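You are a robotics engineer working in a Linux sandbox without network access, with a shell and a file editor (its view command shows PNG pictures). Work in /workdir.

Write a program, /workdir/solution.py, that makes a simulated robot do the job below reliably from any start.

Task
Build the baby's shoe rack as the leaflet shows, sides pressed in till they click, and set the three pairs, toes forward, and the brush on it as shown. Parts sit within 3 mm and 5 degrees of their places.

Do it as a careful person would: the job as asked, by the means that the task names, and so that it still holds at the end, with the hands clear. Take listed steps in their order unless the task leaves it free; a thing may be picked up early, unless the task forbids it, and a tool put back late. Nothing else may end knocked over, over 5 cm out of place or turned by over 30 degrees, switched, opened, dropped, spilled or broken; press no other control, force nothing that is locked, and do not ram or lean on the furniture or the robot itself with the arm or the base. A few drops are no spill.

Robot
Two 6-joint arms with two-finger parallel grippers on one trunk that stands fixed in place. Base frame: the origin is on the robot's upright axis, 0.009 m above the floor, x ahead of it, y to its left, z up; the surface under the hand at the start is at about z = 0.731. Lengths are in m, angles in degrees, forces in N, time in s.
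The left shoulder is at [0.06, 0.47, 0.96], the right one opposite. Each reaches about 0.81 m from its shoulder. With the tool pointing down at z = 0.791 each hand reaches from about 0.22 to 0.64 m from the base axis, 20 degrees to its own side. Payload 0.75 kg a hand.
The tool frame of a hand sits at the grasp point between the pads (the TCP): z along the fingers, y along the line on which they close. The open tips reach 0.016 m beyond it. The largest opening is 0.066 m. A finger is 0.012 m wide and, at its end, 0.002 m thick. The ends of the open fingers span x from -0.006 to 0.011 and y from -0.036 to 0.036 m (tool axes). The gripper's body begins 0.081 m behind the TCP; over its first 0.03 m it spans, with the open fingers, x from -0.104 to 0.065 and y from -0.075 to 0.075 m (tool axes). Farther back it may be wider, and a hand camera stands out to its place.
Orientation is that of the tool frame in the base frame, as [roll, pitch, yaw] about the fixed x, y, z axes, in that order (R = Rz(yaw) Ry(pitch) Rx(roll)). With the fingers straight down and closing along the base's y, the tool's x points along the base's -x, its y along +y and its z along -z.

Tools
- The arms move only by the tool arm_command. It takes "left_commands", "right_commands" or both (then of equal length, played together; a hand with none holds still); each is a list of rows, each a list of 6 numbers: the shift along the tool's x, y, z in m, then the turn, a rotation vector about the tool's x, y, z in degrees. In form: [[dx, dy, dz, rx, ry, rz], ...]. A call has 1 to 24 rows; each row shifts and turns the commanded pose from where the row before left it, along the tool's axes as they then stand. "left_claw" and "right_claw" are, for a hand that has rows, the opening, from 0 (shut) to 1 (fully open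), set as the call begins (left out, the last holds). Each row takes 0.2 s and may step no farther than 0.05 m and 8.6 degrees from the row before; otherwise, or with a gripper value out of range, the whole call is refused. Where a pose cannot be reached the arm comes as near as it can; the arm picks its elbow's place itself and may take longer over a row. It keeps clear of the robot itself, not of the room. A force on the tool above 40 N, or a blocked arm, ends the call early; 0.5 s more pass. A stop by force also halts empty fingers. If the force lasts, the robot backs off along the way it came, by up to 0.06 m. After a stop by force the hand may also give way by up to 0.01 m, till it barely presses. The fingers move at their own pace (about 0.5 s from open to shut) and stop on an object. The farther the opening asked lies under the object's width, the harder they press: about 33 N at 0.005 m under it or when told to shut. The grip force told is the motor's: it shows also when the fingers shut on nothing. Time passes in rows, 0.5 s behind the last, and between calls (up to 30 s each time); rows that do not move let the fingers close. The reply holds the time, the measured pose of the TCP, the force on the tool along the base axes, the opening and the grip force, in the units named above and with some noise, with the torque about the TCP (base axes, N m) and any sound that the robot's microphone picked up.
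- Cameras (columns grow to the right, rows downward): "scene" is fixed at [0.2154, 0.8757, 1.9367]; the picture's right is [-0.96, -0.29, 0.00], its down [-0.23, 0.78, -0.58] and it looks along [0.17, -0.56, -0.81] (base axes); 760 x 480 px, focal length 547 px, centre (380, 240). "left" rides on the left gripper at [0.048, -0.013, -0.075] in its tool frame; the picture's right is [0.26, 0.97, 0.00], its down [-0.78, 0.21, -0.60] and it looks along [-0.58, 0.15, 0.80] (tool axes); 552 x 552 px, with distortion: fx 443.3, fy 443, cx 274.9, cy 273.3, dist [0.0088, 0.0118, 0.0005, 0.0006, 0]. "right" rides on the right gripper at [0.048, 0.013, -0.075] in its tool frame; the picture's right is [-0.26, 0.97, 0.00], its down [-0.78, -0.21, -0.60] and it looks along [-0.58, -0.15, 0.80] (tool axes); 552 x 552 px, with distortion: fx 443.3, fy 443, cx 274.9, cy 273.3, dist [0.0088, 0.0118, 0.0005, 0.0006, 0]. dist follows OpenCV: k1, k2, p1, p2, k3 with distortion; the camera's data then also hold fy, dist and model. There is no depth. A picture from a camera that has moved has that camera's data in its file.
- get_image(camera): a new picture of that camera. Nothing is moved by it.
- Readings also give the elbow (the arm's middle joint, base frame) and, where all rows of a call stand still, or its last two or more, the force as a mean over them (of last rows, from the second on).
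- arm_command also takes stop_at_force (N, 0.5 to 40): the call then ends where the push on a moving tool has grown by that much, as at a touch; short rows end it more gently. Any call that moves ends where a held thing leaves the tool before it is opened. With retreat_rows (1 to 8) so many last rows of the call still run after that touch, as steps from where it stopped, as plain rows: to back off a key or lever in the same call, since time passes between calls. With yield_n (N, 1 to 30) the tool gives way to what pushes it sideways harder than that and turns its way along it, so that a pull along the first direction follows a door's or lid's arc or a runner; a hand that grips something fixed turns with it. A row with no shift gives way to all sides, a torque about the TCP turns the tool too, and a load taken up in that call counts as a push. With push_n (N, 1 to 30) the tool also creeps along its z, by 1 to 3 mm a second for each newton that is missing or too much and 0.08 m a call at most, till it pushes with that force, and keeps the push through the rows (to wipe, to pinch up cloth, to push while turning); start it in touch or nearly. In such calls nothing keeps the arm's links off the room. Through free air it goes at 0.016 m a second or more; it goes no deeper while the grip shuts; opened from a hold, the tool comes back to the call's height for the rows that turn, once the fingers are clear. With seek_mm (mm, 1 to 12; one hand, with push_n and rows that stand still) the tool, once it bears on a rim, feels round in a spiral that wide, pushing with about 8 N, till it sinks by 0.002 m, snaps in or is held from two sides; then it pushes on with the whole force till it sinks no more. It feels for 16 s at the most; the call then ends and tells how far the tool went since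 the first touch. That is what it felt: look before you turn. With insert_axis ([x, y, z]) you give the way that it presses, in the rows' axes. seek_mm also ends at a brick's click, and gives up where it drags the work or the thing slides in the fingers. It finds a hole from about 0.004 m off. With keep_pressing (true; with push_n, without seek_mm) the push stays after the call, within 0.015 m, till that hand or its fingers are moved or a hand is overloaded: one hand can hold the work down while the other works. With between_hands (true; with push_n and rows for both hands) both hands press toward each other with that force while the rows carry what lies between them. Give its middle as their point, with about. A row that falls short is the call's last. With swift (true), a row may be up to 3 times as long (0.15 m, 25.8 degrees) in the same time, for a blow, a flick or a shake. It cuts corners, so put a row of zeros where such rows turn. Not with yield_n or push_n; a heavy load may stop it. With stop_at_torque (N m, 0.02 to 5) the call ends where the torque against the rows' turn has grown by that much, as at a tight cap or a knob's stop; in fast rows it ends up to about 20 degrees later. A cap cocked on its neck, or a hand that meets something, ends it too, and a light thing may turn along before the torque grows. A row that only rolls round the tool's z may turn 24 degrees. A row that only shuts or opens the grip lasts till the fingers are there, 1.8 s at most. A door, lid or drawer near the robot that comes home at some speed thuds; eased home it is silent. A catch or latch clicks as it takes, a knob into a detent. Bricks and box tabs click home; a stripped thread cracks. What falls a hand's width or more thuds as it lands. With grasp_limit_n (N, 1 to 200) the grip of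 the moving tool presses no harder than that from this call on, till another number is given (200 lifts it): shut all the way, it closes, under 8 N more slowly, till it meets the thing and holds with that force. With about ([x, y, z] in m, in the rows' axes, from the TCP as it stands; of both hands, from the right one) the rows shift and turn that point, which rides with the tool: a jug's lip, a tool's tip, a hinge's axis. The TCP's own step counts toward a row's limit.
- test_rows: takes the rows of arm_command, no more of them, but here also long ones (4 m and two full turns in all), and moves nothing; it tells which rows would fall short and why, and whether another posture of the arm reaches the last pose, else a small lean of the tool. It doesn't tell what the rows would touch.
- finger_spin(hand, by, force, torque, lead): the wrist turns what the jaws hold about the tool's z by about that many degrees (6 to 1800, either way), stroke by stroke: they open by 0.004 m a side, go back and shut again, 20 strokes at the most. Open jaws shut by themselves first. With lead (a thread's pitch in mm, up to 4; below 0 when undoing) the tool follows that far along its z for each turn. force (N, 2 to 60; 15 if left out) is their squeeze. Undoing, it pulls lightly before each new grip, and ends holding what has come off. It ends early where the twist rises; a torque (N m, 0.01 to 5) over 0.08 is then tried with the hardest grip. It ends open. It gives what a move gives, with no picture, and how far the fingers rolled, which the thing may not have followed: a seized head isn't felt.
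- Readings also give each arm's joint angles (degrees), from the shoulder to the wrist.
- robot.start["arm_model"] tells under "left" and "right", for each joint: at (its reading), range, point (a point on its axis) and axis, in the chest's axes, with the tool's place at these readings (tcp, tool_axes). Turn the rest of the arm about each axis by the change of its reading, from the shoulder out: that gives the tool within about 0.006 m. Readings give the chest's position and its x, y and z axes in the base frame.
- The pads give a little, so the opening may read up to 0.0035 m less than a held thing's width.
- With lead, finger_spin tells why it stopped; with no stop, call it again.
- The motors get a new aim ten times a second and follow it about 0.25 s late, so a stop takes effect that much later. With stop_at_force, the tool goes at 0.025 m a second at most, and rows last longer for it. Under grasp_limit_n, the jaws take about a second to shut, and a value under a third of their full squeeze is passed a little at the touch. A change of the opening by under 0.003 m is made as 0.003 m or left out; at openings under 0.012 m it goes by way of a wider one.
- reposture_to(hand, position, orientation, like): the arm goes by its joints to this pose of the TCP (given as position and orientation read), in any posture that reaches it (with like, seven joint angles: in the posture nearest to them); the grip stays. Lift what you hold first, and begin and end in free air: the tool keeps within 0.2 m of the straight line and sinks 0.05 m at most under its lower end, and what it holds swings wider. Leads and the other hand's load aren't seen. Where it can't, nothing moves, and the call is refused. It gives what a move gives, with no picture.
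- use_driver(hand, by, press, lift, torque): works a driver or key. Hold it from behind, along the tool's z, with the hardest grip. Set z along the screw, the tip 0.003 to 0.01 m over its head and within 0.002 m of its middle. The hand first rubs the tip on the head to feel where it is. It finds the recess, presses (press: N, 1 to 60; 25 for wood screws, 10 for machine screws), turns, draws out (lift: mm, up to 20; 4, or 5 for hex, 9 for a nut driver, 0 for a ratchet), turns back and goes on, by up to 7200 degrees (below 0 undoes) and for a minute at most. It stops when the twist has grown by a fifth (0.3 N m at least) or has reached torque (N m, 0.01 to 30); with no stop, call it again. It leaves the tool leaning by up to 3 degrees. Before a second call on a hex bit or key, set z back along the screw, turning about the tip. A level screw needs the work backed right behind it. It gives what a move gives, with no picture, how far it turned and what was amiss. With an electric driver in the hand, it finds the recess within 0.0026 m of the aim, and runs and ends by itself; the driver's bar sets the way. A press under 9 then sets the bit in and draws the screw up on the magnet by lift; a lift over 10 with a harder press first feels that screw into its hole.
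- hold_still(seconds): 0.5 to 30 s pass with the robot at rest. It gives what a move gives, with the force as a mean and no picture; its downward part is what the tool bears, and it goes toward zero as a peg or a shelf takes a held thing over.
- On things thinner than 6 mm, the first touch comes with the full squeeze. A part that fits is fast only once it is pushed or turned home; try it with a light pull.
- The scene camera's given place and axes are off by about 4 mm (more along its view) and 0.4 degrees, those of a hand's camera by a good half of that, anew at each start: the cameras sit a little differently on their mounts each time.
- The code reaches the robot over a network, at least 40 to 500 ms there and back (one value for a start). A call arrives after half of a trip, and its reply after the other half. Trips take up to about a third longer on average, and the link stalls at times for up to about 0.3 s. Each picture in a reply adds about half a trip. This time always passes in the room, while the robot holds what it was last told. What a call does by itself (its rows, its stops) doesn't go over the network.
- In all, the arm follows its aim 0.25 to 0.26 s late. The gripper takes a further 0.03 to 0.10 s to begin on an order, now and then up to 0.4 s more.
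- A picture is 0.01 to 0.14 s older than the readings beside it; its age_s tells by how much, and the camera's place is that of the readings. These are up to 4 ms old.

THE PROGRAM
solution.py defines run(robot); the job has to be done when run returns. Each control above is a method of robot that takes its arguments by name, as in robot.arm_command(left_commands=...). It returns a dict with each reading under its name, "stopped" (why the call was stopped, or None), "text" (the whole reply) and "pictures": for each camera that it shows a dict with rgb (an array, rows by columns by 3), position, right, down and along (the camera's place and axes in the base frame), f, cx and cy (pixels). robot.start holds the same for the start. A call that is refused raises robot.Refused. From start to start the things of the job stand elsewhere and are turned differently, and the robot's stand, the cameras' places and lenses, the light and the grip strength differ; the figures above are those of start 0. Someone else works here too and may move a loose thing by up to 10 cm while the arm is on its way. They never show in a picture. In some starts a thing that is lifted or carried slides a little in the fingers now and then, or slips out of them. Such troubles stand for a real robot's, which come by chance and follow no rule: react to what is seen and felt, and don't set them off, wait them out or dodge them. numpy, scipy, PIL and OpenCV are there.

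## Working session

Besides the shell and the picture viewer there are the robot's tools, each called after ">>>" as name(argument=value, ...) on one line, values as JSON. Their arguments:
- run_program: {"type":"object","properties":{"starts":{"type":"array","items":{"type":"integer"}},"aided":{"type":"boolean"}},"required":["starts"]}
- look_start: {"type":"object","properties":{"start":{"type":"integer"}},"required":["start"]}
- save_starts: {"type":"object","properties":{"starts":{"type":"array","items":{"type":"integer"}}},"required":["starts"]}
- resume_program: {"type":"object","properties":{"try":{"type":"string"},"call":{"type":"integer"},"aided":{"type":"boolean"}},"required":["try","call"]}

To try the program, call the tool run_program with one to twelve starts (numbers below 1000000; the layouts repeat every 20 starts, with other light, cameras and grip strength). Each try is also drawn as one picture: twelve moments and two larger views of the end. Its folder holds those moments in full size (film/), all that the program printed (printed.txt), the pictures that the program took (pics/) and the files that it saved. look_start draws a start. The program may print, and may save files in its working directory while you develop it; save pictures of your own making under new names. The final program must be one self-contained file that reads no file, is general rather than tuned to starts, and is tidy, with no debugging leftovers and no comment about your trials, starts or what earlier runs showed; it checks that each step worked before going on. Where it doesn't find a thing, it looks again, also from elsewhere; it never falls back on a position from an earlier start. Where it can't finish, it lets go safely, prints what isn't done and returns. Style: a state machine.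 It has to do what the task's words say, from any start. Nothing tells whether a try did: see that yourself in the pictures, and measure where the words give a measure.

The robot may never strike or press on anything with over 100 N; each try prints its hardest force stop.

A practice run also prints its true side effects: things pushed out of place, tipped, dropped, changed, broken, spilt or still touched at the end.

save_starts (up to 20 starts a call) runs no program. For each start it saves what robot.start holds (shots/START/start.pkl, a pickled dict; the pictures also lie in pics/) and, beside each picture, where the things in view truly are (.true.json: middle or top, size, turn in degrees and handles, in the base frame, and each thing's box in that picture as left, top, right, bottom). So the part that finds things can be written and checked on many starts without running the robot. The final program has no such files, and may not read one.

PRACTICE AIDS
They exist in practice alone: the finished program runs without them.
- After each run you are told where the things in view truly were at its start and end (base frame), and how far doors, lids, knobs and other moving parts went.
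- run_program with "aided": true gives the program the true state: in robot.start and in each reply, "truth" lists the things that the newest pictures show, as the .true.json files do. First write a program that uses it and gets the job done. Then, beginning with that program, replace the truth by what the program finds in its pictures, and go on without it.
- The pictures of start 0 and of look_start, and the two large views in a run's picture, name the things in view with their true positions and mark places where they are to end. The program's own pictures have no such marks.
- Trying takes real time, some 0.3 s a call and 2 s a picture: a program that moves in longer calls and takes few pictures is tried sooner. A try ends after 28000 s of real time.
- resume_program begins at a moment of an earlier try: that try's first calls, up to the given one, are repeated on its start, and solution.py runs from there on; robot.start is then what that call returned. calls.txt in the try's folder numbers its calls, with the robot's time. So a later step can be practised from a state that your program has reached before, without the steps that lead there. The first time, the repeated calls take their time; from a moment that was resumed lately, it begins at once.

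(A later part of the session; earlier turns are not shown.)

View /workdir/pics/lay.png

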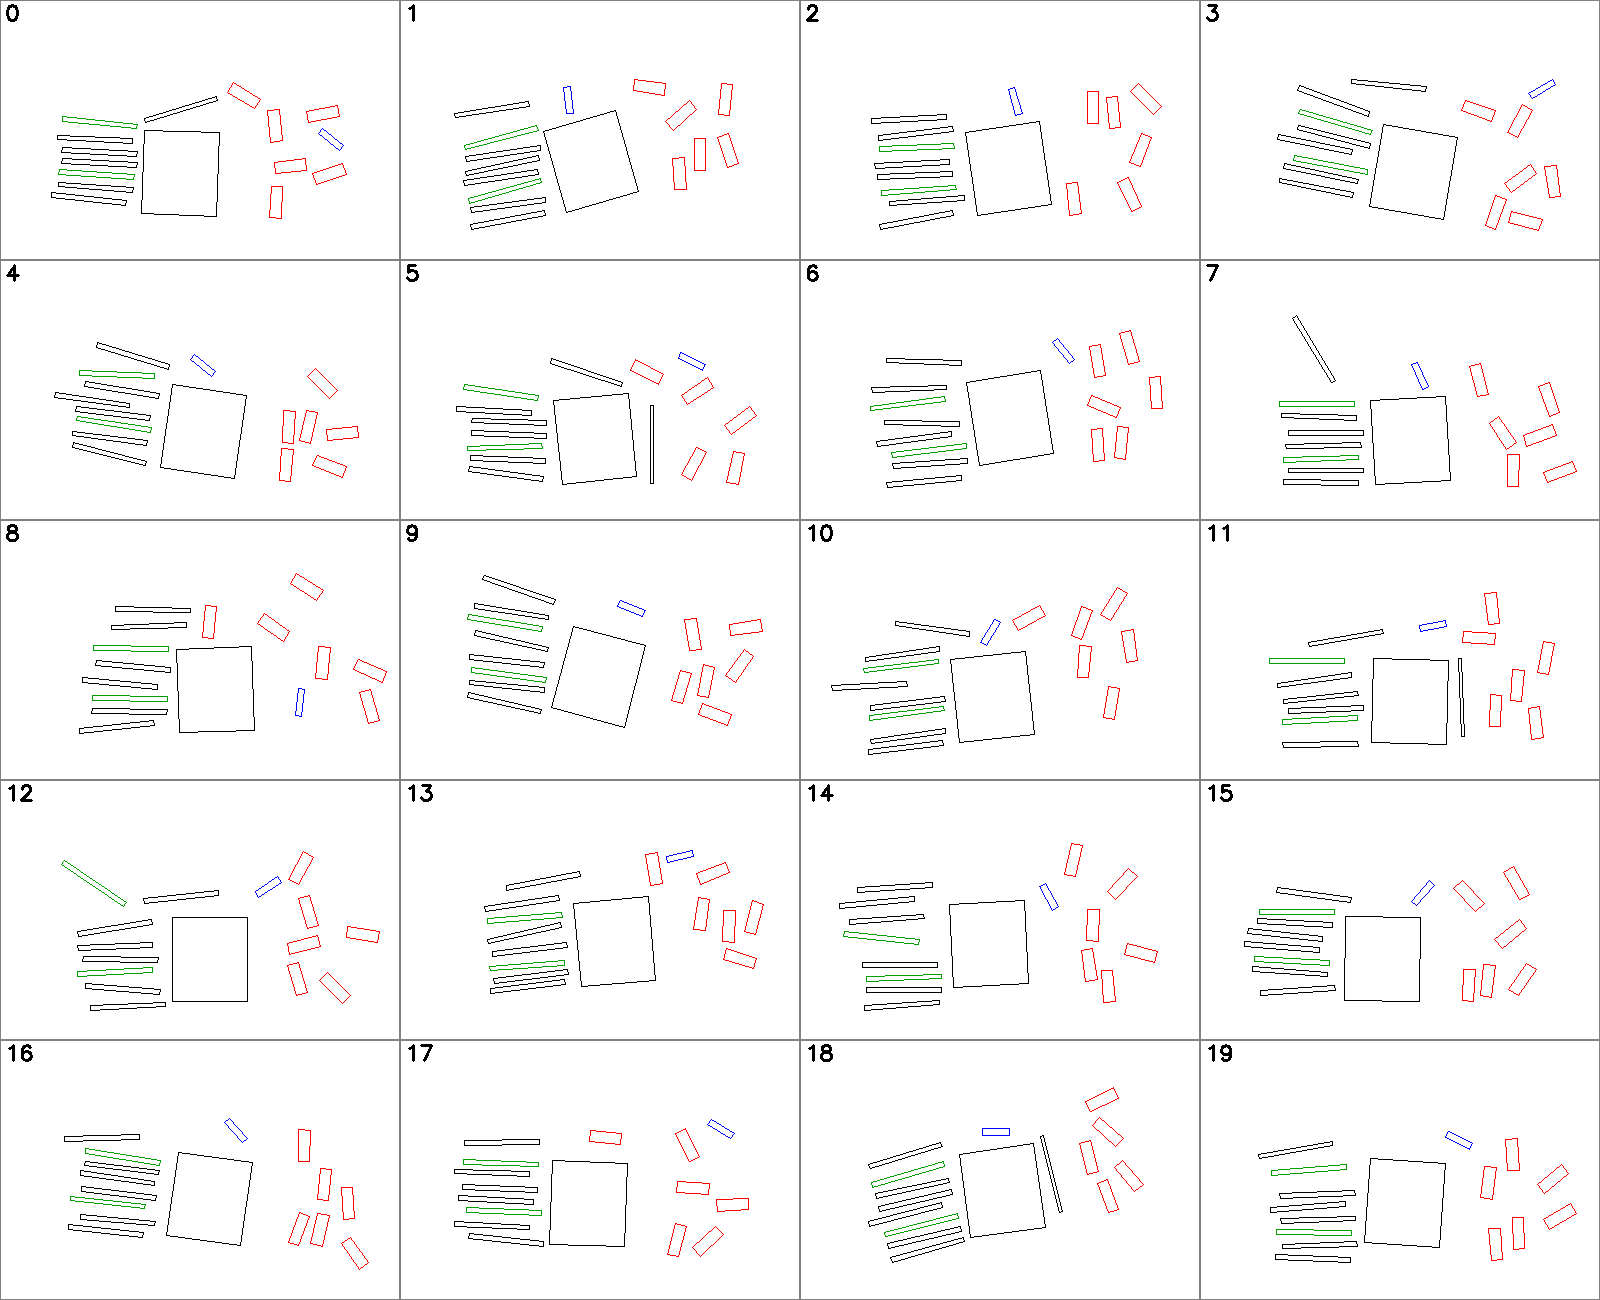

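View /workdir/pics/sheet3.png

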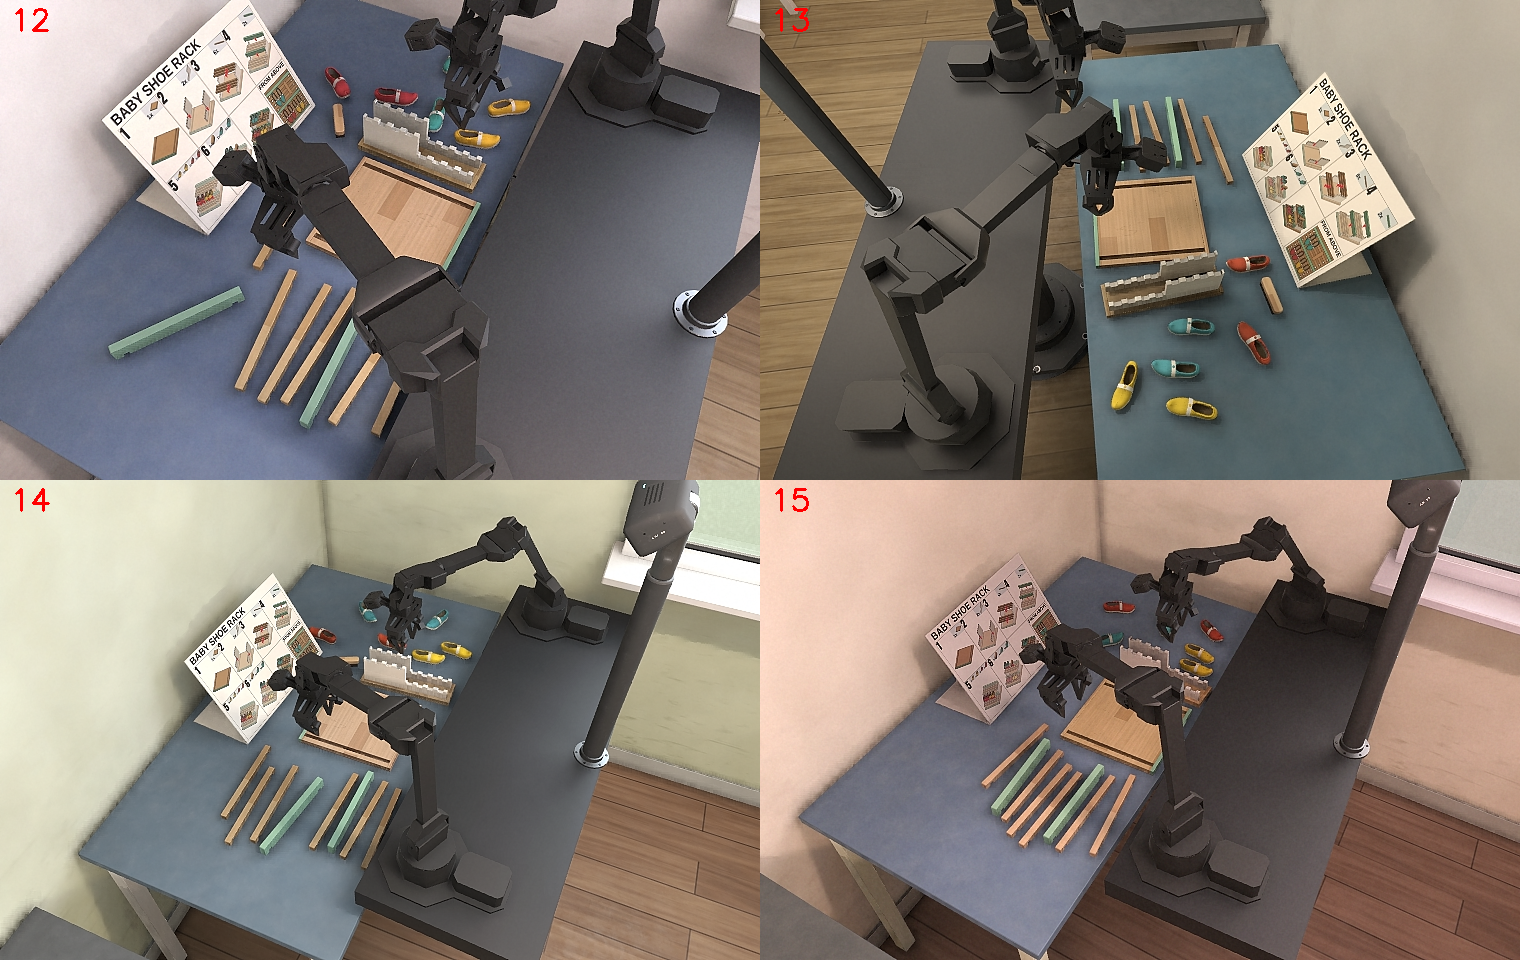

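```bash
cd /workdir; grep -ho '{"name": "stepped side"[^}]*}' shots/*/pics/*.true.json; python3 -c "
import pickle
for s in (1,14):
  d=pickle.load(open(f'shots/{s}/start.pkl','rb'))
  print(d['arm_model'])
"
```

```text
{"name": "stepped side", "centre": [0.375, -0.156, 0.799], "size": [0.01, 0.26, 0.095], "yaw": -88.0, "tilt": 0, "foot_top_z": [0.751, 0.846]}
{"name": "stepped side", "centre": [0.375, -0.156, 0.799], "size": [0.01, 0.26, 0.095], "yaw": -88.0, "tilt": 0, "foot_top_z": [0.751, 0.846], "box": [152, -7, 275, 311]}
{"name": "stepped side", "centre": [0.375, -0.156, 0.799], "size": [0.01, 0.26, 0.095], "yaw": -88.0, "tilt": 0, "foot_top_z": [0.751, 0.846], "box": [347, 153, 426, 209]}
{"name": "stepped side", "centre": [0.52, -0.122, 0.801], "size": [0.01, 0.26, 0.095], "yaw": -76.0, "tilt": 0, "foot_top_z": [0.753, 0.848]}
{"name": "stepped side", "centre": [0.52, -0.122, 0.801], "size": [0.01, 0.26, 0.095], "yaw": -76.0, "tilt": 0, "foot_top_z": [0.753, 0.848]}
{"name": "stepped side", "centre": [0.52, -0.122, 0.801], "size": [0.01, 0.26, 0.095], "yaw": -76.0, "tilt": 0, "foot_top_z": [0.753, 0.848], "box": [367, 211, 421, 247]}
{"name": "stepped side", "centre": [0.351, -0.123, 0.796], "size": [0.01, 0.26, 0.095], "yaw": -90.0, "tilt": 0, "foot_top_z": [0.748, 0.843]}
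{"name": "stepped side", "centre": [0.351, -0.123, 0.796], "size": [0.01, 0.26, 0.095], "yaw": -90.0, "tilt": 0, "foot_top_z": [0.748, 0.843], "box": [122, 5, 262, 343]}
{"name": "stepped side", "centre": [0.351, -0.123, 0.796], "size": [0.01, 0.26, 0.095], "yaw": -90.0, "tilt": 0, "foot_top_z": [0.748, 0.843], "box": [410, 178, 473, 252]}
{'left': {'at': [40.18, 6.09, 0.0, 82.48, 0.14, 92.79, 40.0], 'range': [[-175.0, 175.0], [-104.0, 70.0], [0.0, 0.0], [2.0, 178.0], [-175.0, 175.0], [-105.0, 126.0], [-175.0, 175.0]], 'point': [[0.06, 0.47, -0.0481], [0.06, 0.47, 0.0], [0.06, 0.47, 0.0], [0.1296, 0.4113, 0.292], [0.2823, 0.2823, 0.297], [0.3587, 0.2178, 0.2995], [0.3567, 0.2192, 0.1948]], 'axis': [[0.0, 0.0, -1.0], [0.6451, 0.7641, 0.0], [0.0, 0.0, 0.0], [0.6451, 0.7641, 0.0], [-0.7638, 0.6449, -0.025], [0.6452, 0.764, -0.0025], [0.0197, -0.0134, 0.9997]], 'slides': [False, False, False, False, False, False, False], 'tcp': [0.3549, 0.2205, 0.0998], 'tool_axes': [[-0.9998, 0.0022, 0.0189], [0.0025, 0.9999, 0.0134], [-0.0189, 0.0134, -0.9997]]}, 'right': {'at': [62.05, 27.16, 0.0, 51.36, 0.08, 102.81, 61.57], 'range': [[-175.0, 175.0], [-104.0, 70.0], [0.0, 0.0], [2.0, 178.0], [-175.0, 175.0], [-105.0, 126.0], [-175.0, 175.0]], 'point': [[0.06, -0.47, -0.048], [0.06, -0.47, 0.0], [0.06, -0.47, 0.0], [0.149, -0.3022, 0.2398], [0.2409, -0.1291, 0.2796], [0.2868, -0.0425, 0.2995], [0.2855, -0.0446, 0.1948]], 'axis': [[0.0, 0.0, 1.0], [-0.8834, 0.4687, 0.0], [0.0, 0.0, 0.0], [-0.8834, 0.4687, 0.0], [0.4593, 0.8657, 0.1991], [-0.8835, 0.4684, 0.0014], [-0.0121, -0.0199, -0.9997]], 'slides': [False, False, False, False, False, False, False], 'tcp': [0.2845, -0.0465, 0.0998], 'tool_axes': [[-0.9999, -0.0078, 0.0114], [-0.008, 0.9998, -0.0198], [-0.0113, -0.0198, -0.9997]]}}
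{'left': {'at': [24.76, 8.19, 0.0, 94.13, 0.05, 79.03, 24.65], 'range': [[-175.0, 175.0], [-104.0, 70.0], [0.0, 0.0], [2.0, 178.0], [-175.0, 175.0], [-105.0, 126.0], [-175.0, 175.0]], 'point': [[0.06, 0.47, -0.0481], [0.06, 0.47, 0.0], [0.06, 0.47, 0.0], [0.1523, 0.4274, 0.2885], [0.3298, 0.3456, 0.2458], [0.4185, 0.3046, 0.2245], [0.4162, 0.3056, 0.1197]], 'axis': [[0.0, 0.0, -1.0], [0.4189, 0.908, 0.0], [0.0, 0.0, 0.0], [0.4189, 0.908, 0.0], [-0.8871, 0.4092, 0.2133], [0.4187, 0.9081, -0.0008], [0.0216, -0.0091, 0.9997]], 'slides': [False, False, False, False, False, False, False], 'tcp': [0.4142, 0.3065, 0.0248], 'tool_axes': [[-0.9998, 0.0009, 0.0209], [0.0011, 1.0, 0.0091], [-0.0208, 0.0091, -0.9997]]}, 'right': {'at': [55.54, 32.88, 0.0, 58.89, 0.05, 89.59, 55.0], 'range': [[-175.0, 175.0], [-104.0, 70.0], [0.0, 0.0], [2.0, 178.0], [-175.0, 175.0], [-105.0, 126.0], [-175.0, 175.0]], 'point': [[0.06, -0.47, -0.048], [0.06, -0.47, 0.0], [0.06, -0.47, 0.0], [0.1805, -0.2945, 0.2196], [0.2936, -0.1297, 0.2134], [0.3501, -0.0473, 0.2103], [0.3487, -0.0493, 0.1056]], 'axis': [[0.0, 0.0, 1.0], [-0.8245, 0.5659, 0.0], [0.0, 0.0, 0.0], [-0.8245, 0.5659, 0.0], [0.5656, 0.8241, -0.0309], [-0.8245, 0.5659, 0.0008], [-0.0141, -0.0191, -0.9997]], 'slides': [False, False, False, False, False, False, False], 'tcp': [0.3474, -0.0511, 0.0107], 'tool_axes': [[-0.9999, -0.0084, 0.0134], [-0.0087, 0.9998, -0.019], [-0.0133, -0.0191, -0.9997]]}}
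```

```bash
cd /workdir; cat > dev/base0.py <<'E'
import numpy as np, cv2, pickle, time
from scipy.spatial.transform import Rotation as Rot
def rpy(o): return Rot.from_euler('xyz',o,degrees=True).as_matrix()
LOG=[]
class A:
    def __init__(s,robot):
        s.r=robot; s.last=robot.start
        s.cmd={h:(np.array(s.last[h+'_position']),rpy(s.last[h+'_orientation'])) for h in('left','right')}
        s.mount={}
        for h in s.cmd:
            p,R=s.cmd[h];c=robot.start['pictures'][h]
            s.mount[h]=(R.T@(c['position']-p),R.T@np.array([c['right'],c['down'],c['along']]).T)
        LOG.append(('start',{},robot.start))
    def call(s,name,**k):
        r=getattr(s.r,name)(**k); LOG.append((name,k,r))
        if 'left_position' in r: s.last=r
        return r
    def meas(s,h): return np.array(s.last[h+'_position']),rpy(s.last[h+'_orientation'])
    def move(s,h,p,R,step=0.04,ang=7,hold=0,**k):
        p0,R0=s.cmd[h];p=np.array(p,float)
        rv=Rot.from_matrix(R0.T@R).as_rotvec()
        n=max(1,int(np.ceil(max(np.linalg.norm(p-p0)/step,np.degrees(np.linalg.norm(rv))/ang))))
        rows=[]
        for i in range(n):
            Ri=R0@Rot.from_rotvec(rv*i/n).as_matrix()
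            rows.append([*map(float,Ri.T@(p-p0)/n),*map(float,np.degrees(rv/n))])
        rows+=[[0.]*6]*hold
        for i in range(0,len(rows),24):
            r=s.call('arm_command',**{h+'_commands':rows[i:i+24]},**k)
        s.cmd[h]=(p,R)
        pm,Rm=s.meas(h)
        print(h,'cmd',p.round(4),'err',((pm-p)*1000).round(1),np.degrees(Rot.from_matrix(Rm@R.T).as_rotvec()).round(2),r['stopped'],r['t'],list(r['pictures']),r[h+'_contact_force'])
        return r
    def look(s,h,cp,tg,up=(1,0,0)):
        cp=np.array(cp,float);z=np.array(tg)-cp;z/=np.linalg.norm(z)
        x=np.cross(up,z);x/=np.linalg.norm(x);y=np.cross(z,x)
        Rc=np.array([x,y,z]).T;t,Rm=s.mount[h];R=Rc@Rm.T
        R=Rot.from_matrix(R).as_matrix()
        s.move(h,cp-R@t,R)
        return s.call('get_image',camera=h)
def down(yaw=0,pitch=0): return Rot.from_euler('z',yaw,degrees=True).as_matrix()@Rot.from_euler('y',pitch,degrees=True).as_matrix()@np.diag([-1.,1,-1])
E
cat > dev/e1.py <<'E'
def run(robot):
    a=A(robot)
    try:
        print([m for m in dir(robot) if not m.startswith('_')])
        r=a.move('right',[0.3,-0.45,1.05],down()); print(r['text'])
        r=a.move('left',[0.3,0.55,1.05],down())
        r=a.call('get_image',camera='scene'); print(r.keys(),r['text'])
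        for y in (0.27,0.17,0.07):
            a.look('left',[0.56,y,1.0],[0.8,y,0.85],up=(0,0,1))
        for y in (0.0,0.09,0.18,0.27):
            a.look('left',[0.63,y,0.93],[0.79,y,0.80],up=(0,0,1))
            a.look('left',[0.67,y,1.02],[0.83,y,0.89],up=(0,0,1))
        a.look('left',[0.39,0.115,1.1],[0.39,0.115,0.74])
        a.look('left',[0.39,0.22,0.9],[0.39,0.22,0.74])
        a.look('left',[0.39,0.2,0.95],[0.39,-0.08,0.78],up=(0,0,1))
        a.move('left',[0.3,0.45,1.05],down())
        a.look('right',[0.39,-0.1,1.1],[0.39,-0.1,0.74])
        a.look('right',[0.39,-0.35,0.95],[0.39,-0.1,0.78],up=(0,0,1))
    finally:
        pickle.dump(LOG,open('log.pkl','wb'))
E
cat dev/base0.py dev/e1.py > solution.py
python3 - <<'E'
import json,numpy as np
c=json.load(open('/workdir/start0/pics/000_scene.json'))
def ray(u,v): return np.array(c['along'])+(u-380)/c['f']*np.array(c['right'])+(v-240)/c['f']*np.array(c['down'])
for uv in [(223,322),(302,204),(160,295)]:
    r=ray(*uv);print(np.array(c['position'])+r*(0.731-c['position'][2])/r[2])
for z in (0.9,0.95,1.0):
  for uv in [(135,240),(240,118)]:
    r=ray(*uv);print(np.array(c['position'])+r*(z-c['position'][2])/r[2])
E
```

```text
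[0.76135823 0.39423728 0.731     ]
[ 0.71304549 -0.01022229  0.731     ]
[0.94808185 0.37097472 0.731     ]
[0.97668641 0.32729708 0.9       ]
[ 0.9215377  -0.12480894  0.9       ]
[0.9399696  0.35374653 0.95      ]
[ 0.8874807  -0.07655443  0.95      ]
[0.90325278 0.38019598 1.        ]
[ 0.85342371 -0.02829993  1.        ]
```

```bash
cd /workdir; python3 - <<'E'
s=open('dev/e1.py').read()
old=s[s.index("        for y in (0.27,0.17"):s.index("        a.look('left',[0.39,0.115,1.1]")]
new='''        o=np.array([0.761,0.394,0.731]);u=np.array([-0.048,-0.404,0]);v=np.array([0.158,-0.019,0.245]);n=np.array([-0.835,0.1,0.54])
        t=o+.5*u+.5*v;a.look('left',t+0.38*n,t,up=(0,0,1))
        for (i,j) in [(.2,.65),(.5,.65),(.8,.65),(.85,.22),(.62,.22),(.38,.22),(.15,.22)]:
            t=o+i*u+j*v;a.look('left',t+0.17*n+0.05*v,t+0.1*v,up=(0,0,1))
'''
open('dev/e1.py','w').write(s.replace(old,new))
E
cat dev/base0.py dev/e1.py > solution.py
```

```text
(no output)
```

>>> run_program(starts=[0], aided=true)

```text
start 0: the program ran to its end; ended at 41 s after 30 calls; force stops 0; side effects: none; picture: runs/003_start0/film.png
truly, at the start (base frame, m): rack plinth middle [0.389, 0.115, 0.739], turned -92.0 degrees; rack slat middle [0.304, 0.421, 0.739], turned -96.0 degrees; rack slat middle [0.343, 0.398, 0.739], turned -94.0 degrees; rack slat middle [0.424, 0.385, 0.739], turned -93.0 degrees; heel rail middle [0.385, 0.395, 0.747], turned -94.0 degrees; rack slat middle [0.461, 0.385, 0.739], turned -93.0 degrees; rack slat middle [0.502, 0.401, 0.739], turned -93.0 degrees; rack slat middle [0.602, 0.113, 0.739], turned 107.0 degrees; heel rail middle [0.558, 0.384, 0.747], turned -96.0 degrees; pram shoe middle [0.587, -0.361, 0.745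], turned 11.0 degrees; pram shoe middle [0.647, -0.098, 0.745], turned -31.0 degrees; pram shoe middle [0.293, -0.204, 0.745], turned 88.0 degrees; pram shoe middle [0.386, -0.382, 0.745], turned -161.0 degrees; pram shoe middle [0.413, -0.251, 0.745], turned -174.0 degrees; pram shoe middle [0.547, -0.2, 0.745], turned 96.0 degrees; small shoe brush middle [0.501, -0.386, 0.744], turned 141.0 degrees
truly, at the end (base frame, m): rack plinth middle [0.389, 0.115, 0.739], turned -92.0 degrees; rack slat middle [0.304, 0.421, 0.739], turned -96.0 degrees; rack slat middle [0.343, 0.398, 0.739], turned -94.0 degrees; rack slat middle [0.424, 0.385, 0.739], turned -93.0 degrees; heel rail middle [0.385, 0.395, 0.747], turned -94.0 degrees; rack slat middle [0.461, 0.385, 0.739], turned -93.0 degrees; rack slat middle [0.502, 0.401, 0.739], turned -93.0 degrees; rack slat middle [0.602, 0.113, 0.739], turned 107.0 degrees; heel rail middle [0.558, 0.384, 0.747], turned -96.0 degrees; pram shoe middle [0.587, -0.361, 0.745], turned 11.0 degrees; pram shoe middle [0.647, -0.098, 0.745], turned -31.0 degrees; pram shoe middle [0.293, -0.204, 0.745], turned 88.0 degrees; pram shoe middle [0.386, -0.382, 0.745], turned -161.0 degrees; pram shoe middle [0.413, -0.251, 0.745], turned -174.0 degrees; pram shoe middle [0.547, -0.2, 0.745], turned 96.0 degrees; small shoe brush middle [0.501, -0.386, 0.744], turned 141.0 degrees
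  1.3 -0.9] [ 0.7 -0.2 -0.1] None 2.7 [] [1.8, -0.2, 1.5]
t: 2.7
left_position: [0.3865, 0.343, 1.0045]
left_orientation: [179.5, -1.1, 179.8]
left_contact_force: [-0.9, -0.8, 0.6]
left_moment: [-0.01, 0.02, -0.01]
left_finger_gap: 0.0659
left_finger_force: 0.0
left_joint angles: [21.3, 0.1, 0.0, 100.6, -0.1, 80.6, 21.2]
left_elbow: [0.1161, 0.4481, 1.26]
right_position: [0.3011, -0.4487, 1.0491]
right_orientation: [179.3, 0.2, 179.9]
right_contact_force: [1.8, -0.2, 1.5]
right_moment: [-0.01, -0.02, -0.02]
right_finger_gap: 0.0659
right_finger_force: 0.1
right_joint angles: [4.5, -22.3, 0.0, 114.4, 0.6, 87.6, 4.6]
right_elbow: [0.0011, -0.4749, 1.26]
right joints allow a turn about the tool's z of: [170.0, -170.0]
chest position: [0.0001, 0.0002, 0.9599]
chest axes: [[1.0, 0.0, 0.0], [0.0, 1.0, 0.0], [0.0, 0.0, 1.0]]
left cmd [0.3  0.55 1.05] err [ 1.2 -1.1 -3.1] [-0.5  0.3  0.2] None 4.6 [] [0.8, 0.8, -0.2]
dict_keys(['stopped', 'text', 'taken', 'truth', 'pictures']) taken
left cmd [0.5703 0.2123 1.0069] err [-1.2  2.2 -2.2] [0.23 0.86 0.37] None 8.0 [] [-3.5, 1.9, -1.3]
left cmd [0.7958 0.3082 0.9489] err [-128.3  -54.5   33. ] [0.34 2.68 0.35] None 10.0 [] [-1.4, 0.6, -0.3]
left cmd [0.7814 0.187  0.9489] err [-116.8   59.5   31.1] [ 0.46  2.95 -0.04] None 11.3 [] [-1.3, -0.8, 0.3]
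left cmd [0.767  0.0658 0.9489] err [-106.3  170.4   29.2] [ 0.51  3.04 -0.14] None 12.6 [] [-1.0, 0.2, 0.4]
left cmd [0.6966 0.0537 0.8435] err [-110.9  173.3   23.1] [ 0.99  3.71 -0.06] None 14.7 [] [3.2, -1.2, -1.2]
left cmd [0.7077 0.1467 0.8435] err [-112.4  171.3   23. ] [0.55 3.67 0.28] None 16.4 [] [3.6, -1.7, -0.7]
left cmd [0.7192 0.2436 0.8435] err [-110.6  169.1   24.1] [0.17 3.72 0.23] None 18.1 [] [3.3, -0.4, -0.7]
left cmd [0.7302 0.3365 0.8435] err [-112.9  168.6   31.6] [-0.22  3.02  0.18] None 19.8 [] [-2.6, -0.1, 0.2]
left cmd [0.3854 0.1153 1.0114] err [-98.9 171.4  43.9] [ 0.68  2.2  -0.14] None 23.3 [] [1.9, 0.2, -0.8]
left cmd [0.3854 0.2203 0.8114] err [-108.1  168.6   52.6] [-0.    1.69  0.11] None 25.6 [] [0.5, 0.7, 0.0]
left cmd [0.3903 0.1267 0.9001] err [-108.   169.7   47.3] [ 0.43  2.43 -0.14] None 29.6 [] [1.0, -1.0, 0.1]
left cmd [0.3  0.45 1.05] err [-103.6  166.4   47.9] [-0.99  1.91 -0.78] None 34.0 [] [-0.8, -0.6, -1.4]
right cmd [ 0.3833 -0.0997  1.0115] err [ -5.2 -21.7   3.6] [-0.09 -2.32 -0.98] None 36.8 [] [-3.8, -3.0, -0.9]
right cmd [ 0.3897 -0.2805  0.8947] err [ -3.4 -18.2   1.1] [ 0.12 -1.99 -0.83] None 40.8 [] [2.2, 1.5, -0.1]
```

```bash
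cd /workdir; ls runs/003_start0 runs/003_start0/pics runs/003_start0/film; head -3 runs/003_start0/printed.txt; python3 - <<'E'
import pickle
L=pickle.load(open('runs/003_start0/log.pkl','rb'))
for i,(n,k,r) in enumerate(L):
    t=[l for l in r['text'].split('\n') if not l.startswith(('left_','right_','chest','t:'))]
    print(i,n,t,[x for x in r if not x.startswith(('left_','right_','chest'))])
E
```

```text
runs/003_start0:
calls.txt
film
film.png
log.pkl
pics
printed.txt
solution.py

runs/003_start0/film:
00_0s.png
01_5s.png
02_5s.png
03_10s.png
04_16s.png
05_16s.png
06_23s.png
07_23s.png
08_30s.png
09_37s.png
10_37s.png
11_41s.png

runs/003_start0/pics:
000_left.json
000_left.png
000_right.json
000_right.png
000_scene.json
000_scene.png
003_scene.json
003_scene.png
005_left.json
005_left.png
008_left.json
008_left.png
010_left.json
010_left.png
012_left.json
012_left.png
014_left.json
014_left.png
017_left.json
017_left.png
019_left.json
019_left.png
021_left.json
021_left.png
024_left.json
024_left.png
026_left.json
026_left.png
029_left.json
029_left.png
033_right.json
033_right.png
035_right.json
035_right.png
['Refused', 'start']
right cmd [ 0.3  -0.45  1.05] err [ 1.1  1.3 -0.9] [ 0.7 -0.2 -0.1] None 2.7 [] [1.8, -0.2, 1.5]
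t: 2.7
0 start [] ['stopped', 'text', 't', 'truth', 'pictures', 'arm_model']
1 arm_command ["right joints allow a turn about the tool's z of: [170.0, -170.0]"] ['stopped', 'text', 't', "right joints allow a turn about the tool's z of", 'truth', 'pictures']
2 arm_command ["left joints allow a turn about the tool's z of: [150.0, -190.0]"] ['stopped', 'text', 't', "left joints allow a turn about the tool's z of", 'truth', 'pictures']
3 get_image ['taken'] ['stopped', 'text', 'taken', 'truth', 'pictures']
4 arm_command ["left joints allow a turn about the tool's z of: [180.0, -160.0]"] ['stopped', 'text', 't', "left joints allow a turn about the tool's z of", 'truth', 'pictures']
5 get_image ['taken'] ['stopped', 'text', 'taken', 'truth', 'pictures']
6 arm_command ['left hand out of reach, approached as far as the arm can: row 4 (row 4: the arm is stretched; short by 0.034 m and 1.0 degrees)', "left joints allow a turn about the tool's z of: [170.0, -170.0]"] ['stopped', 'text', 't', 'left hand out of reach, approached as far as the arm can', "left joints allow a turn about the tool's z of", 'truth', 'pictures']
7 get_image ['taken'] ['stopped', 'text', 'taken', 'truth', 'pictures']
8 arm_command ['left hand out of reach, approached as far as the arm can: row 1 (row 1: the arm is stretched; short by 0.021 m and 0.0 degrees)', "left joints allow a turn about the tool's z of: [170.0, -170.0]"] ['stopped', 'text', 't', 'left hand out of reach, approached as far as the arm can', "left joints allow a turn about the tool's z of", 'truth', 'pictures']
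9 get_image ['taken'] ['stopped', 'text', 'taken', 'truth', 'pictures']
10 arm_command ['left hand out of reach, approached as far as the arm can: row 1 (row 1: the arm is stretched; short by 0.021 m and 0.0 degrees)', "left joints allow a turn about the tool's z of: [170.0, -170.0]"] ['stopped', 'text', 't', 'left hand out of reach, approached as far as the arm can', "left joints allow a turn about the tool's z of", 'truth', 'pictures']
11 get_image ['taken'] ['stopped', 'text', 'taken', 'truth', 'pictures']
12 arm_command ["left joints allow a turn about the tool's z of: [180.0, -160.0]"] ['stopped', 'text', 't', "left joints allow a turn about the tool's z of", 'truth', 'pictures']
13 get_image ['taken'] ['stopped', 'text', 'taken', 'truth', 'pictures']
14 arm_command ["left joints allow a turn about the tool's z of: [170.0, -170.0]"] ['stopped', 'text', 't', "left joints allow a turn about the tool's z of", 'truth', 'pictures']
15 get_image ['taken'] ['stopped', 'text', 'taken', 'truth', 'pictures']
16 arm_command ["left joints allow a turn about the tool's z of: [160.0, -190.0]"] ['stopped', 'text', 't', "left joints allow a turn about the tool's z of", 'truth', 'pictures']
17 get_image ['taken'] ['stopped', 'text', 'taken', 'truth', 'pictures']
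18 arm_command ["left joints allow a turn about the tool's z of: [140.0, -200.0]"] ['stopped', 'text', 't', "left joints allow a turn about the tool's z of", 'truth', 'pictures']
19 get_image ['taken'] ['stopped', 'text', 'taken', 'truth', 'pictures']
20 arm_command ["left joints allow a turn about the tool's z of: [190.0, -150.0]"] ['stopped', 'text', 't', "left joints allow a turn about the tool's z of", 'truth', 'pictures']
21 get_image ['taken'] ['stopped', 'text', 'taken', 'truth', 'pictures']
22 arm_command ["left joints allow a turn about the tool's z of: [170.0, -180.0]"] ['stopped', 'text', 't', "left joints allow a turn about the tool's z of", 'truth', 'pictures']
23 get_image ['taken'] ['stopped', 'text', 'taken', 'truth', 'pictures']
24 arm_command ["left joints allow a turn about the tool's z of: [80.0, -260.0]"] ['stopped', 'text', 't', "left joints allow a turn about the tool's z of", 'truth', 'pictures']
25 get_image ['taken'] ['stopped', 'text', 'taken', 'truth', 'pictures']
26 arm_command ["left joints allow a turn about the tool's z of: [120.0, -220.0]"] ['stopped', 'text', 't', "left joints allow a turn about the tool's z of", 'truth', 'pictures']
27 arm_command ['right hand out of reach, approached as far as the arm can: row 10 (row 10: joint 5 at its end (1 is at the shoulder); short by 0.021 m and 2.0 degrees)', "right joints allow a turn about the tool's z of: [140.0, -210.0]"] ['stopped', 'text', 't', 'right hand out of reach, approached as far as the arm can', "right joints allow a turn about the tool's z of", 'truth', 'pictures']
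28 get_image ['taken'] ['stopped', 'text', 'taken', 'truth', 'pictures']
29 arm_command ["right joints allow a turn about the tool's z of: [270.0, -70.0]"] ['stopped', 'text', 't', "right joints allow a turn about the tool's z of", 'truth', 'pictures']
30 get_image ['taken'] ['stopped', 'text', 'taken', 'truth', 'pictures']
```

View /workdir/runs/003_start0/film.png

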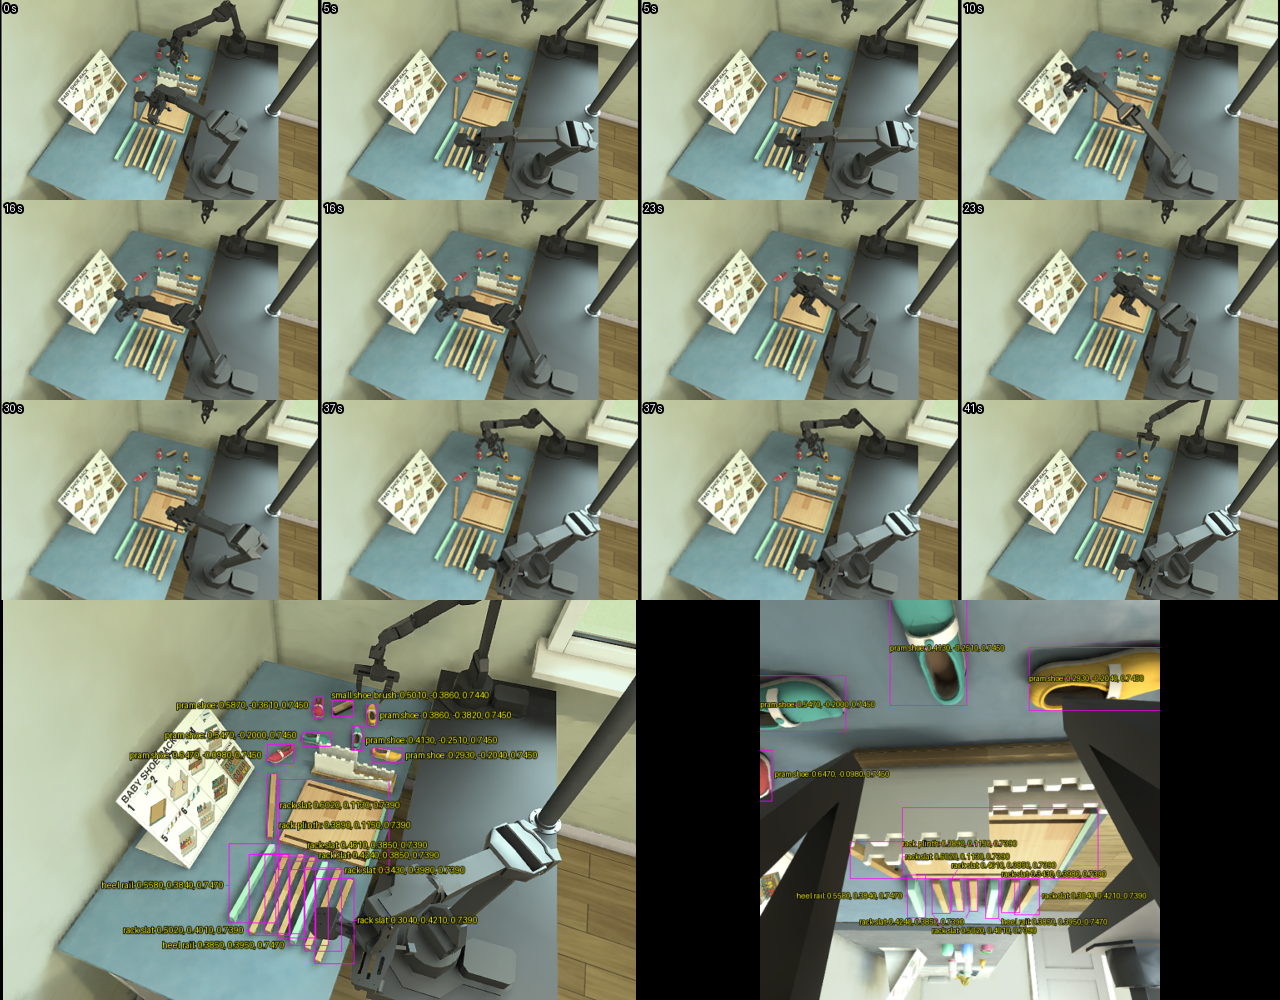

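```bash
cd /workdir; cat runs/003_start0/calls.txt | cut -c1-100 | head -12; cat > dev/mont.py <<'E'
import sys,cv2,numpy as np
# mont.py out cols scale rot files...
out,cols,scale,rot=sys.argv[1],int(sys.argv[2]),float(sys.argv[3]),int(sys.argv[4])
ims=[]
for f in sys.argv[5:]:
    im=cv2.imread(f)
    if rot: im=im[::-1,::-1].copy()
    im=cv2.resize(im,None,fx=scale,fy=scale,interpolation=cv2.INTER_CUBIC if scale>1 else cv2.INTER_AREA)
    cv2.putText(im,f.split('/')[-1][:-4],(4,14),0,.5,(0,0,255),1);ims.append(im)
H=max(i.shape[0] for i in ims);W=max(i.shape[1] for i in ims)
ims=[np.pad(i,((0,H-i.shape[0]),(0,W-i.shape[1]),(0,0))) for i in ims]
while len(ims)%cols: ims.append(np.zeros_like(ims[0]))
cv2.imwrite(out,np.vstack([np.hstack(ims[i:i+cols]) for i in range(0,len(ims),cols)]))
E
P=runs/003_start0/pics; python3 dev/mont.py pics/m.png 2 1.6 1 $P/005_left.png $P/012_left.png $P/014_left.png $P/017_left.png
```

```text
1 2.7 s arm_command
2 4.6 s arm_command
3 4.9 s get_image
4 8.0 s arm_command
5 8.3 s get_image
6 10.0 s arm_command
7 10.2 s get_image
8 11.3 s arm_command
9 11.5 s get_image
10 12.6 s arm_command
11 12.8 s get_image
12 14.7 s arm_command
```

View /workdir/pics/m.png

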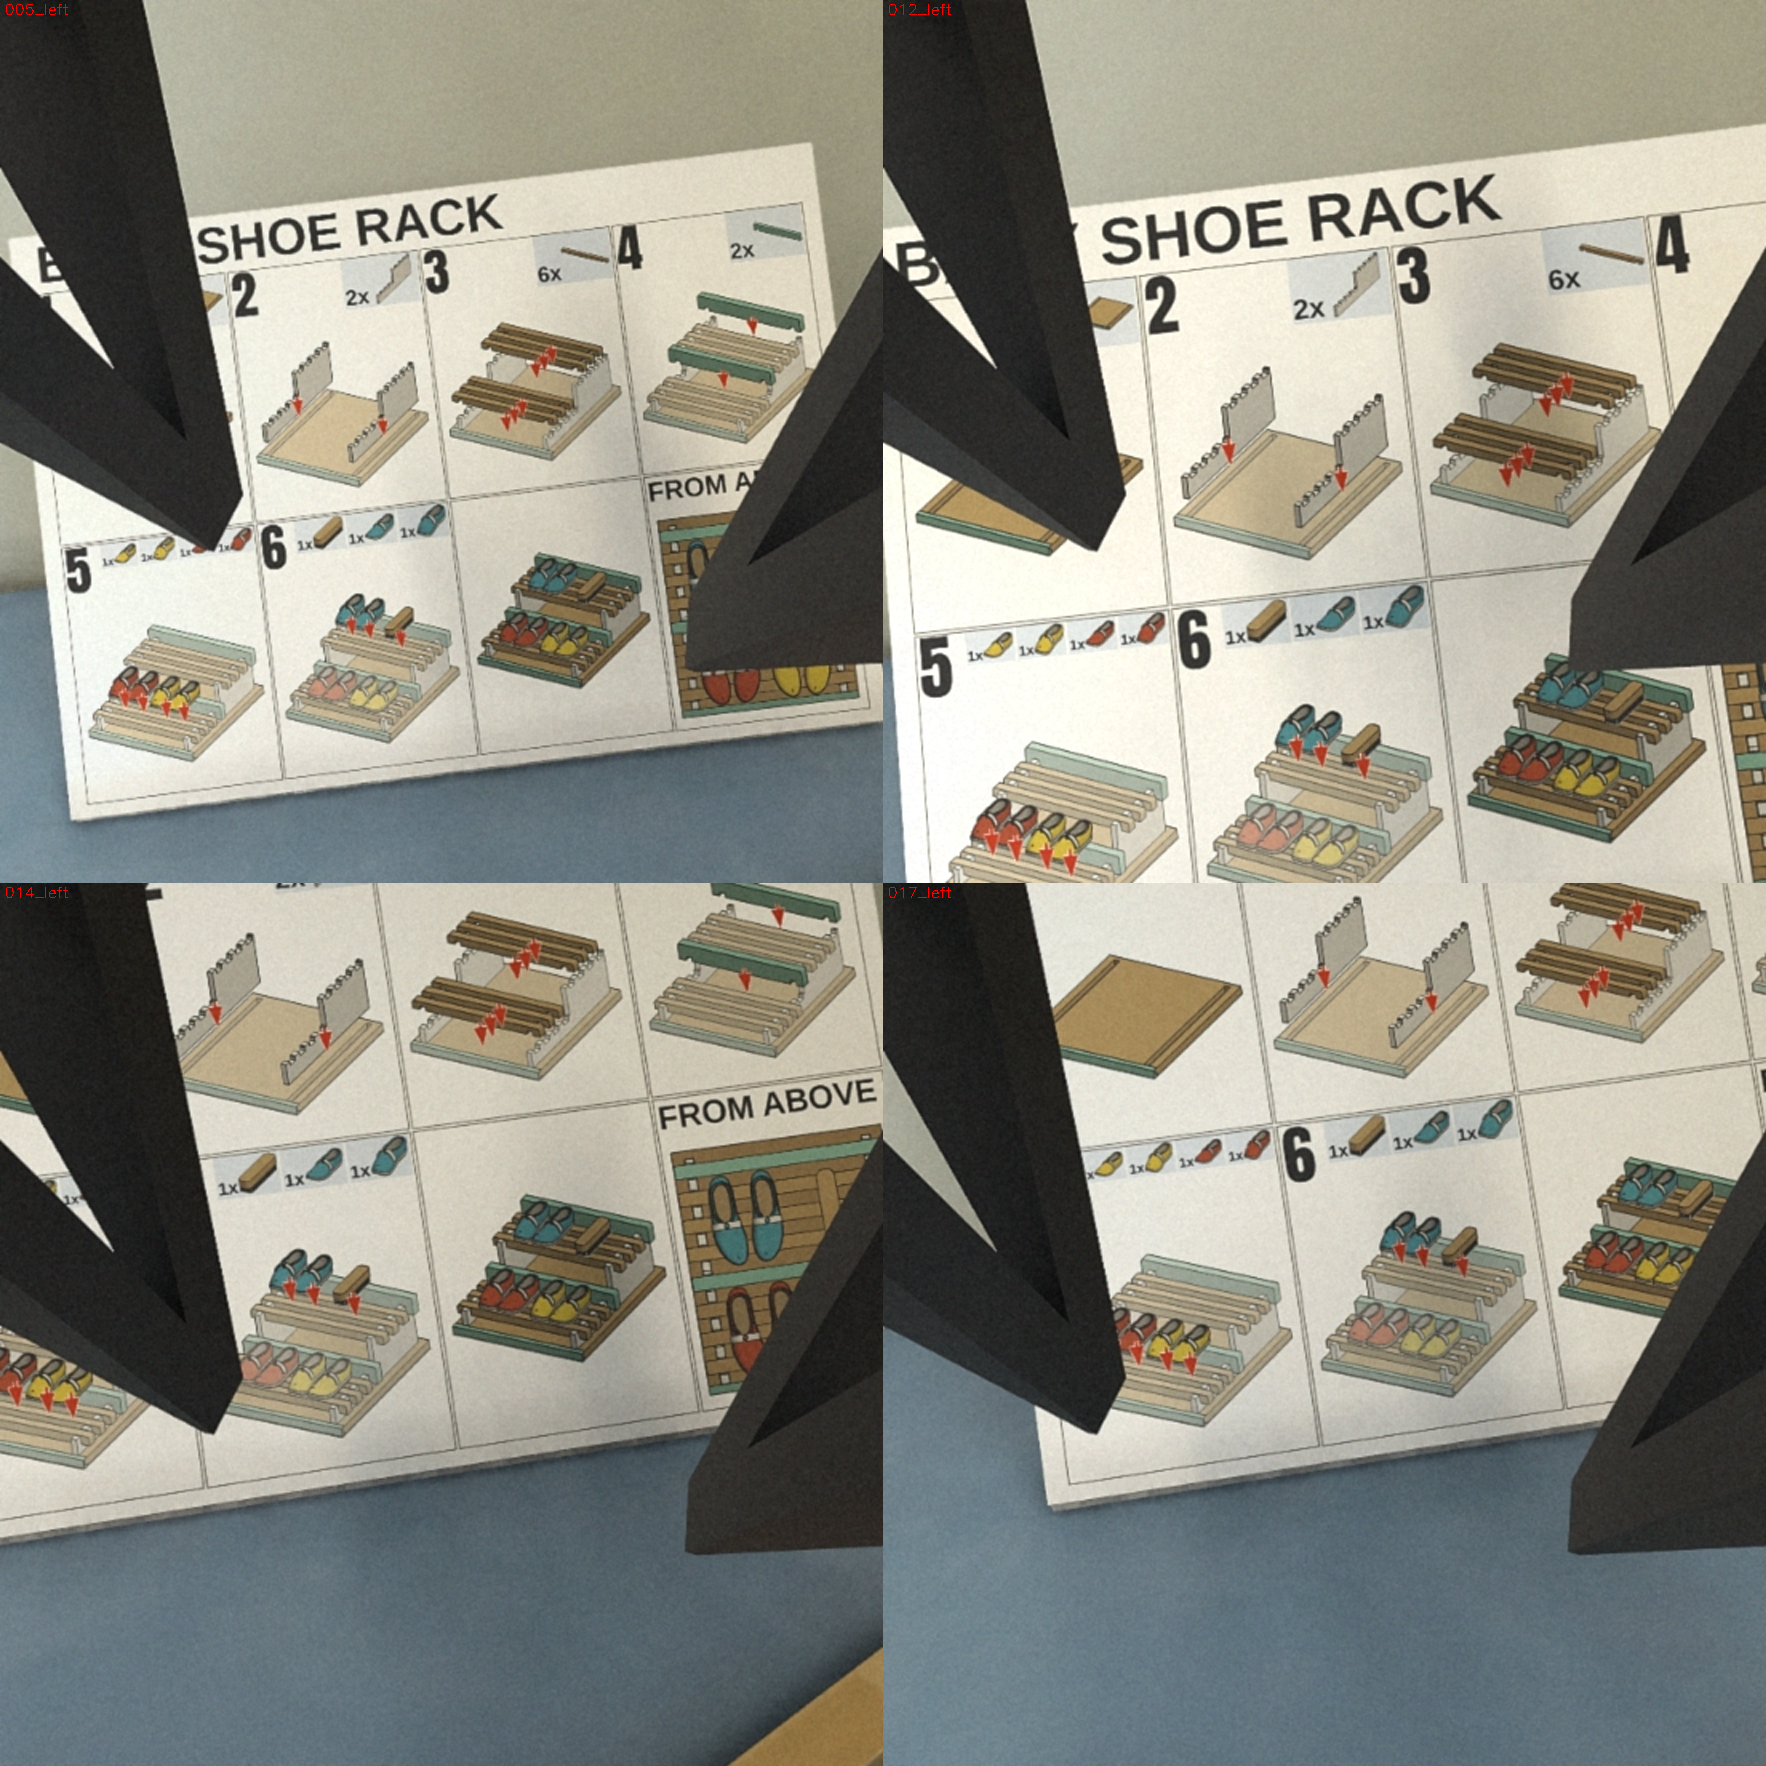

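```bash
cd /workdir; cat > dev/kin0.py <<'E'
import numpy as np
from scipy.spatial.transform import Rotation as Rot
def Rx(a): c,s=np.cos(a),np.sin(a); return np.array([[1,0,0],[0,c,-s],[0,s,c]])
def Ry(a): c,s=np.cos(a),np.sin(a); return np.array([[c,0,s],[0,1,0],[-s,0,c]])
def Rz(a): c,s=np.cos(a),np.sin(a); return np.array([[c,-s,0],[s,c,0],[0,0,1]])
SG={'left':np.array([-1,1,1,-1,1,-1.]),'right':np.ones(6)}
SH={'left':np.array([.06,.47,.96]),'right':np.array([.06,-.47,.96])}
LO=np.radians([-175,-104,2,-175,-105,-175]);HI=np.radians([175,70,178,175,126,175])
UA=np.array([0.05955,0,0.3]);FA=0.3;HL=0.1997
def joints(r,h): return np.radians(np.array(r[h+'_joint angles'])[[0,1,3,4,5,6]])*SG[h]
def fk(h,q):
    R=Rz(q[0])@Ry(q[1]);e=SH[h]+R@UA;R=R@Ry(q[2]-np.pi/2);w=e+R[:,0]*FA
    R=R@Rx(q[3])@Ry(q[4])@Rx(q[5])
    return w+R[:,0]*HL,R@Ry(np.pi/2)
def ik(h,p,R):
    w=np.array(p)-R[:,2]*HL-SH[h];q1=np.arctan2(w[1],w[0]);r=np.hypot(w[0],w[1]);d=np.linalg.norm(w);L=np.linalg.norm(UA)
    if d>L+FA-1e-4: return None
    el=np.arctan2(w[2],r);a=np.arccos((L*L+d*d-FA*FA)/(2*L*d));b=np.arccos((FA*FA+d*d-L*L)/(2*FA*d))
    q2=np.arctan2(UA[2],UA[0])-el-a;q3=b-el+np.pi/2-q2
    M=(Rz(q1)@Ry(b-el)).T@R@Ry(-np.pi/2)
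    q5=np.arccos(np.clip(M[0,0],-1,1));q4=np.arctan2(M[1,0],-M[2,0]);q6=np.arctan2(M[0,1],M[0,2])
    return np.array([q1,q2,q3,q4,q5,q6])
def margin(q): return -1 if q is None else np.degrees(min((q-LO).min(),(HI-q).min(),q[2]-np.radians(18)))
E
python3 - <<'E'
import sys,pickle;sys.path.insert(0,'dev')
from kin0 import *
from base0 import rpy
L=pickle.load(open('runs/003_start0/log.pkl','rb'))
for n,k,r in L:
    if 't' not in r: continue
    for h in ('left',) if r['t']<35 else ('right',):
        q=joints(r,h);p,R=fk(h,q);pm=np.array(r[h+'_position']);Rm=rpy(r[h+'_orientation'])
        print(np.degrees(q),((p-pm)*1000).round(1),np.degrees(Rot.from_matrix(R@Rm.T).as_rotvec()).round(2),np.abs(ik(h,p,R)-q).max().round(5), np.linalg.norm(p-R[:,2]*HL-SH[h]).round(4))
E
```

```text
[-2.130e+01  1.000e-01  1.006e+02 -0.000e+00  8.060e+01 -2.120e+01] [-0.  0.  0.] [-0.03  0.11  0.01] 0.0 0.4308
[-2.130e+01  1.000e-01  1.006e+02  1.000e-01  8.060e+01 -2.120e+01] [0.  0.1 0. ] [0.06 0.08 0.09] 0.0 0.4308
[ 18.4 -19.6 112.6  -0.3  87.4  18.2] [-0.2  0.2  0.3] [ 0.09 -0.01  0.01] 0.0 0.3839
[-29.4  31.3  57.2   8.1  73.3  -9.1] [-0.2 -0.3  0.8] [-0.04 -0.03 -0.12] 0.0 0.5578
[-21.4  57.8  13.4   5.9  86.7   0.7] [-0.1  0.3  0.2] [ 0.04  0.08 -0.01] 0.0 0.6057Traceback (most recent call last):
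  File "<stdin>", line 9, in <module>
TypeError: unsupported operand type(s) for -: 'NoneType' and 'float'
```

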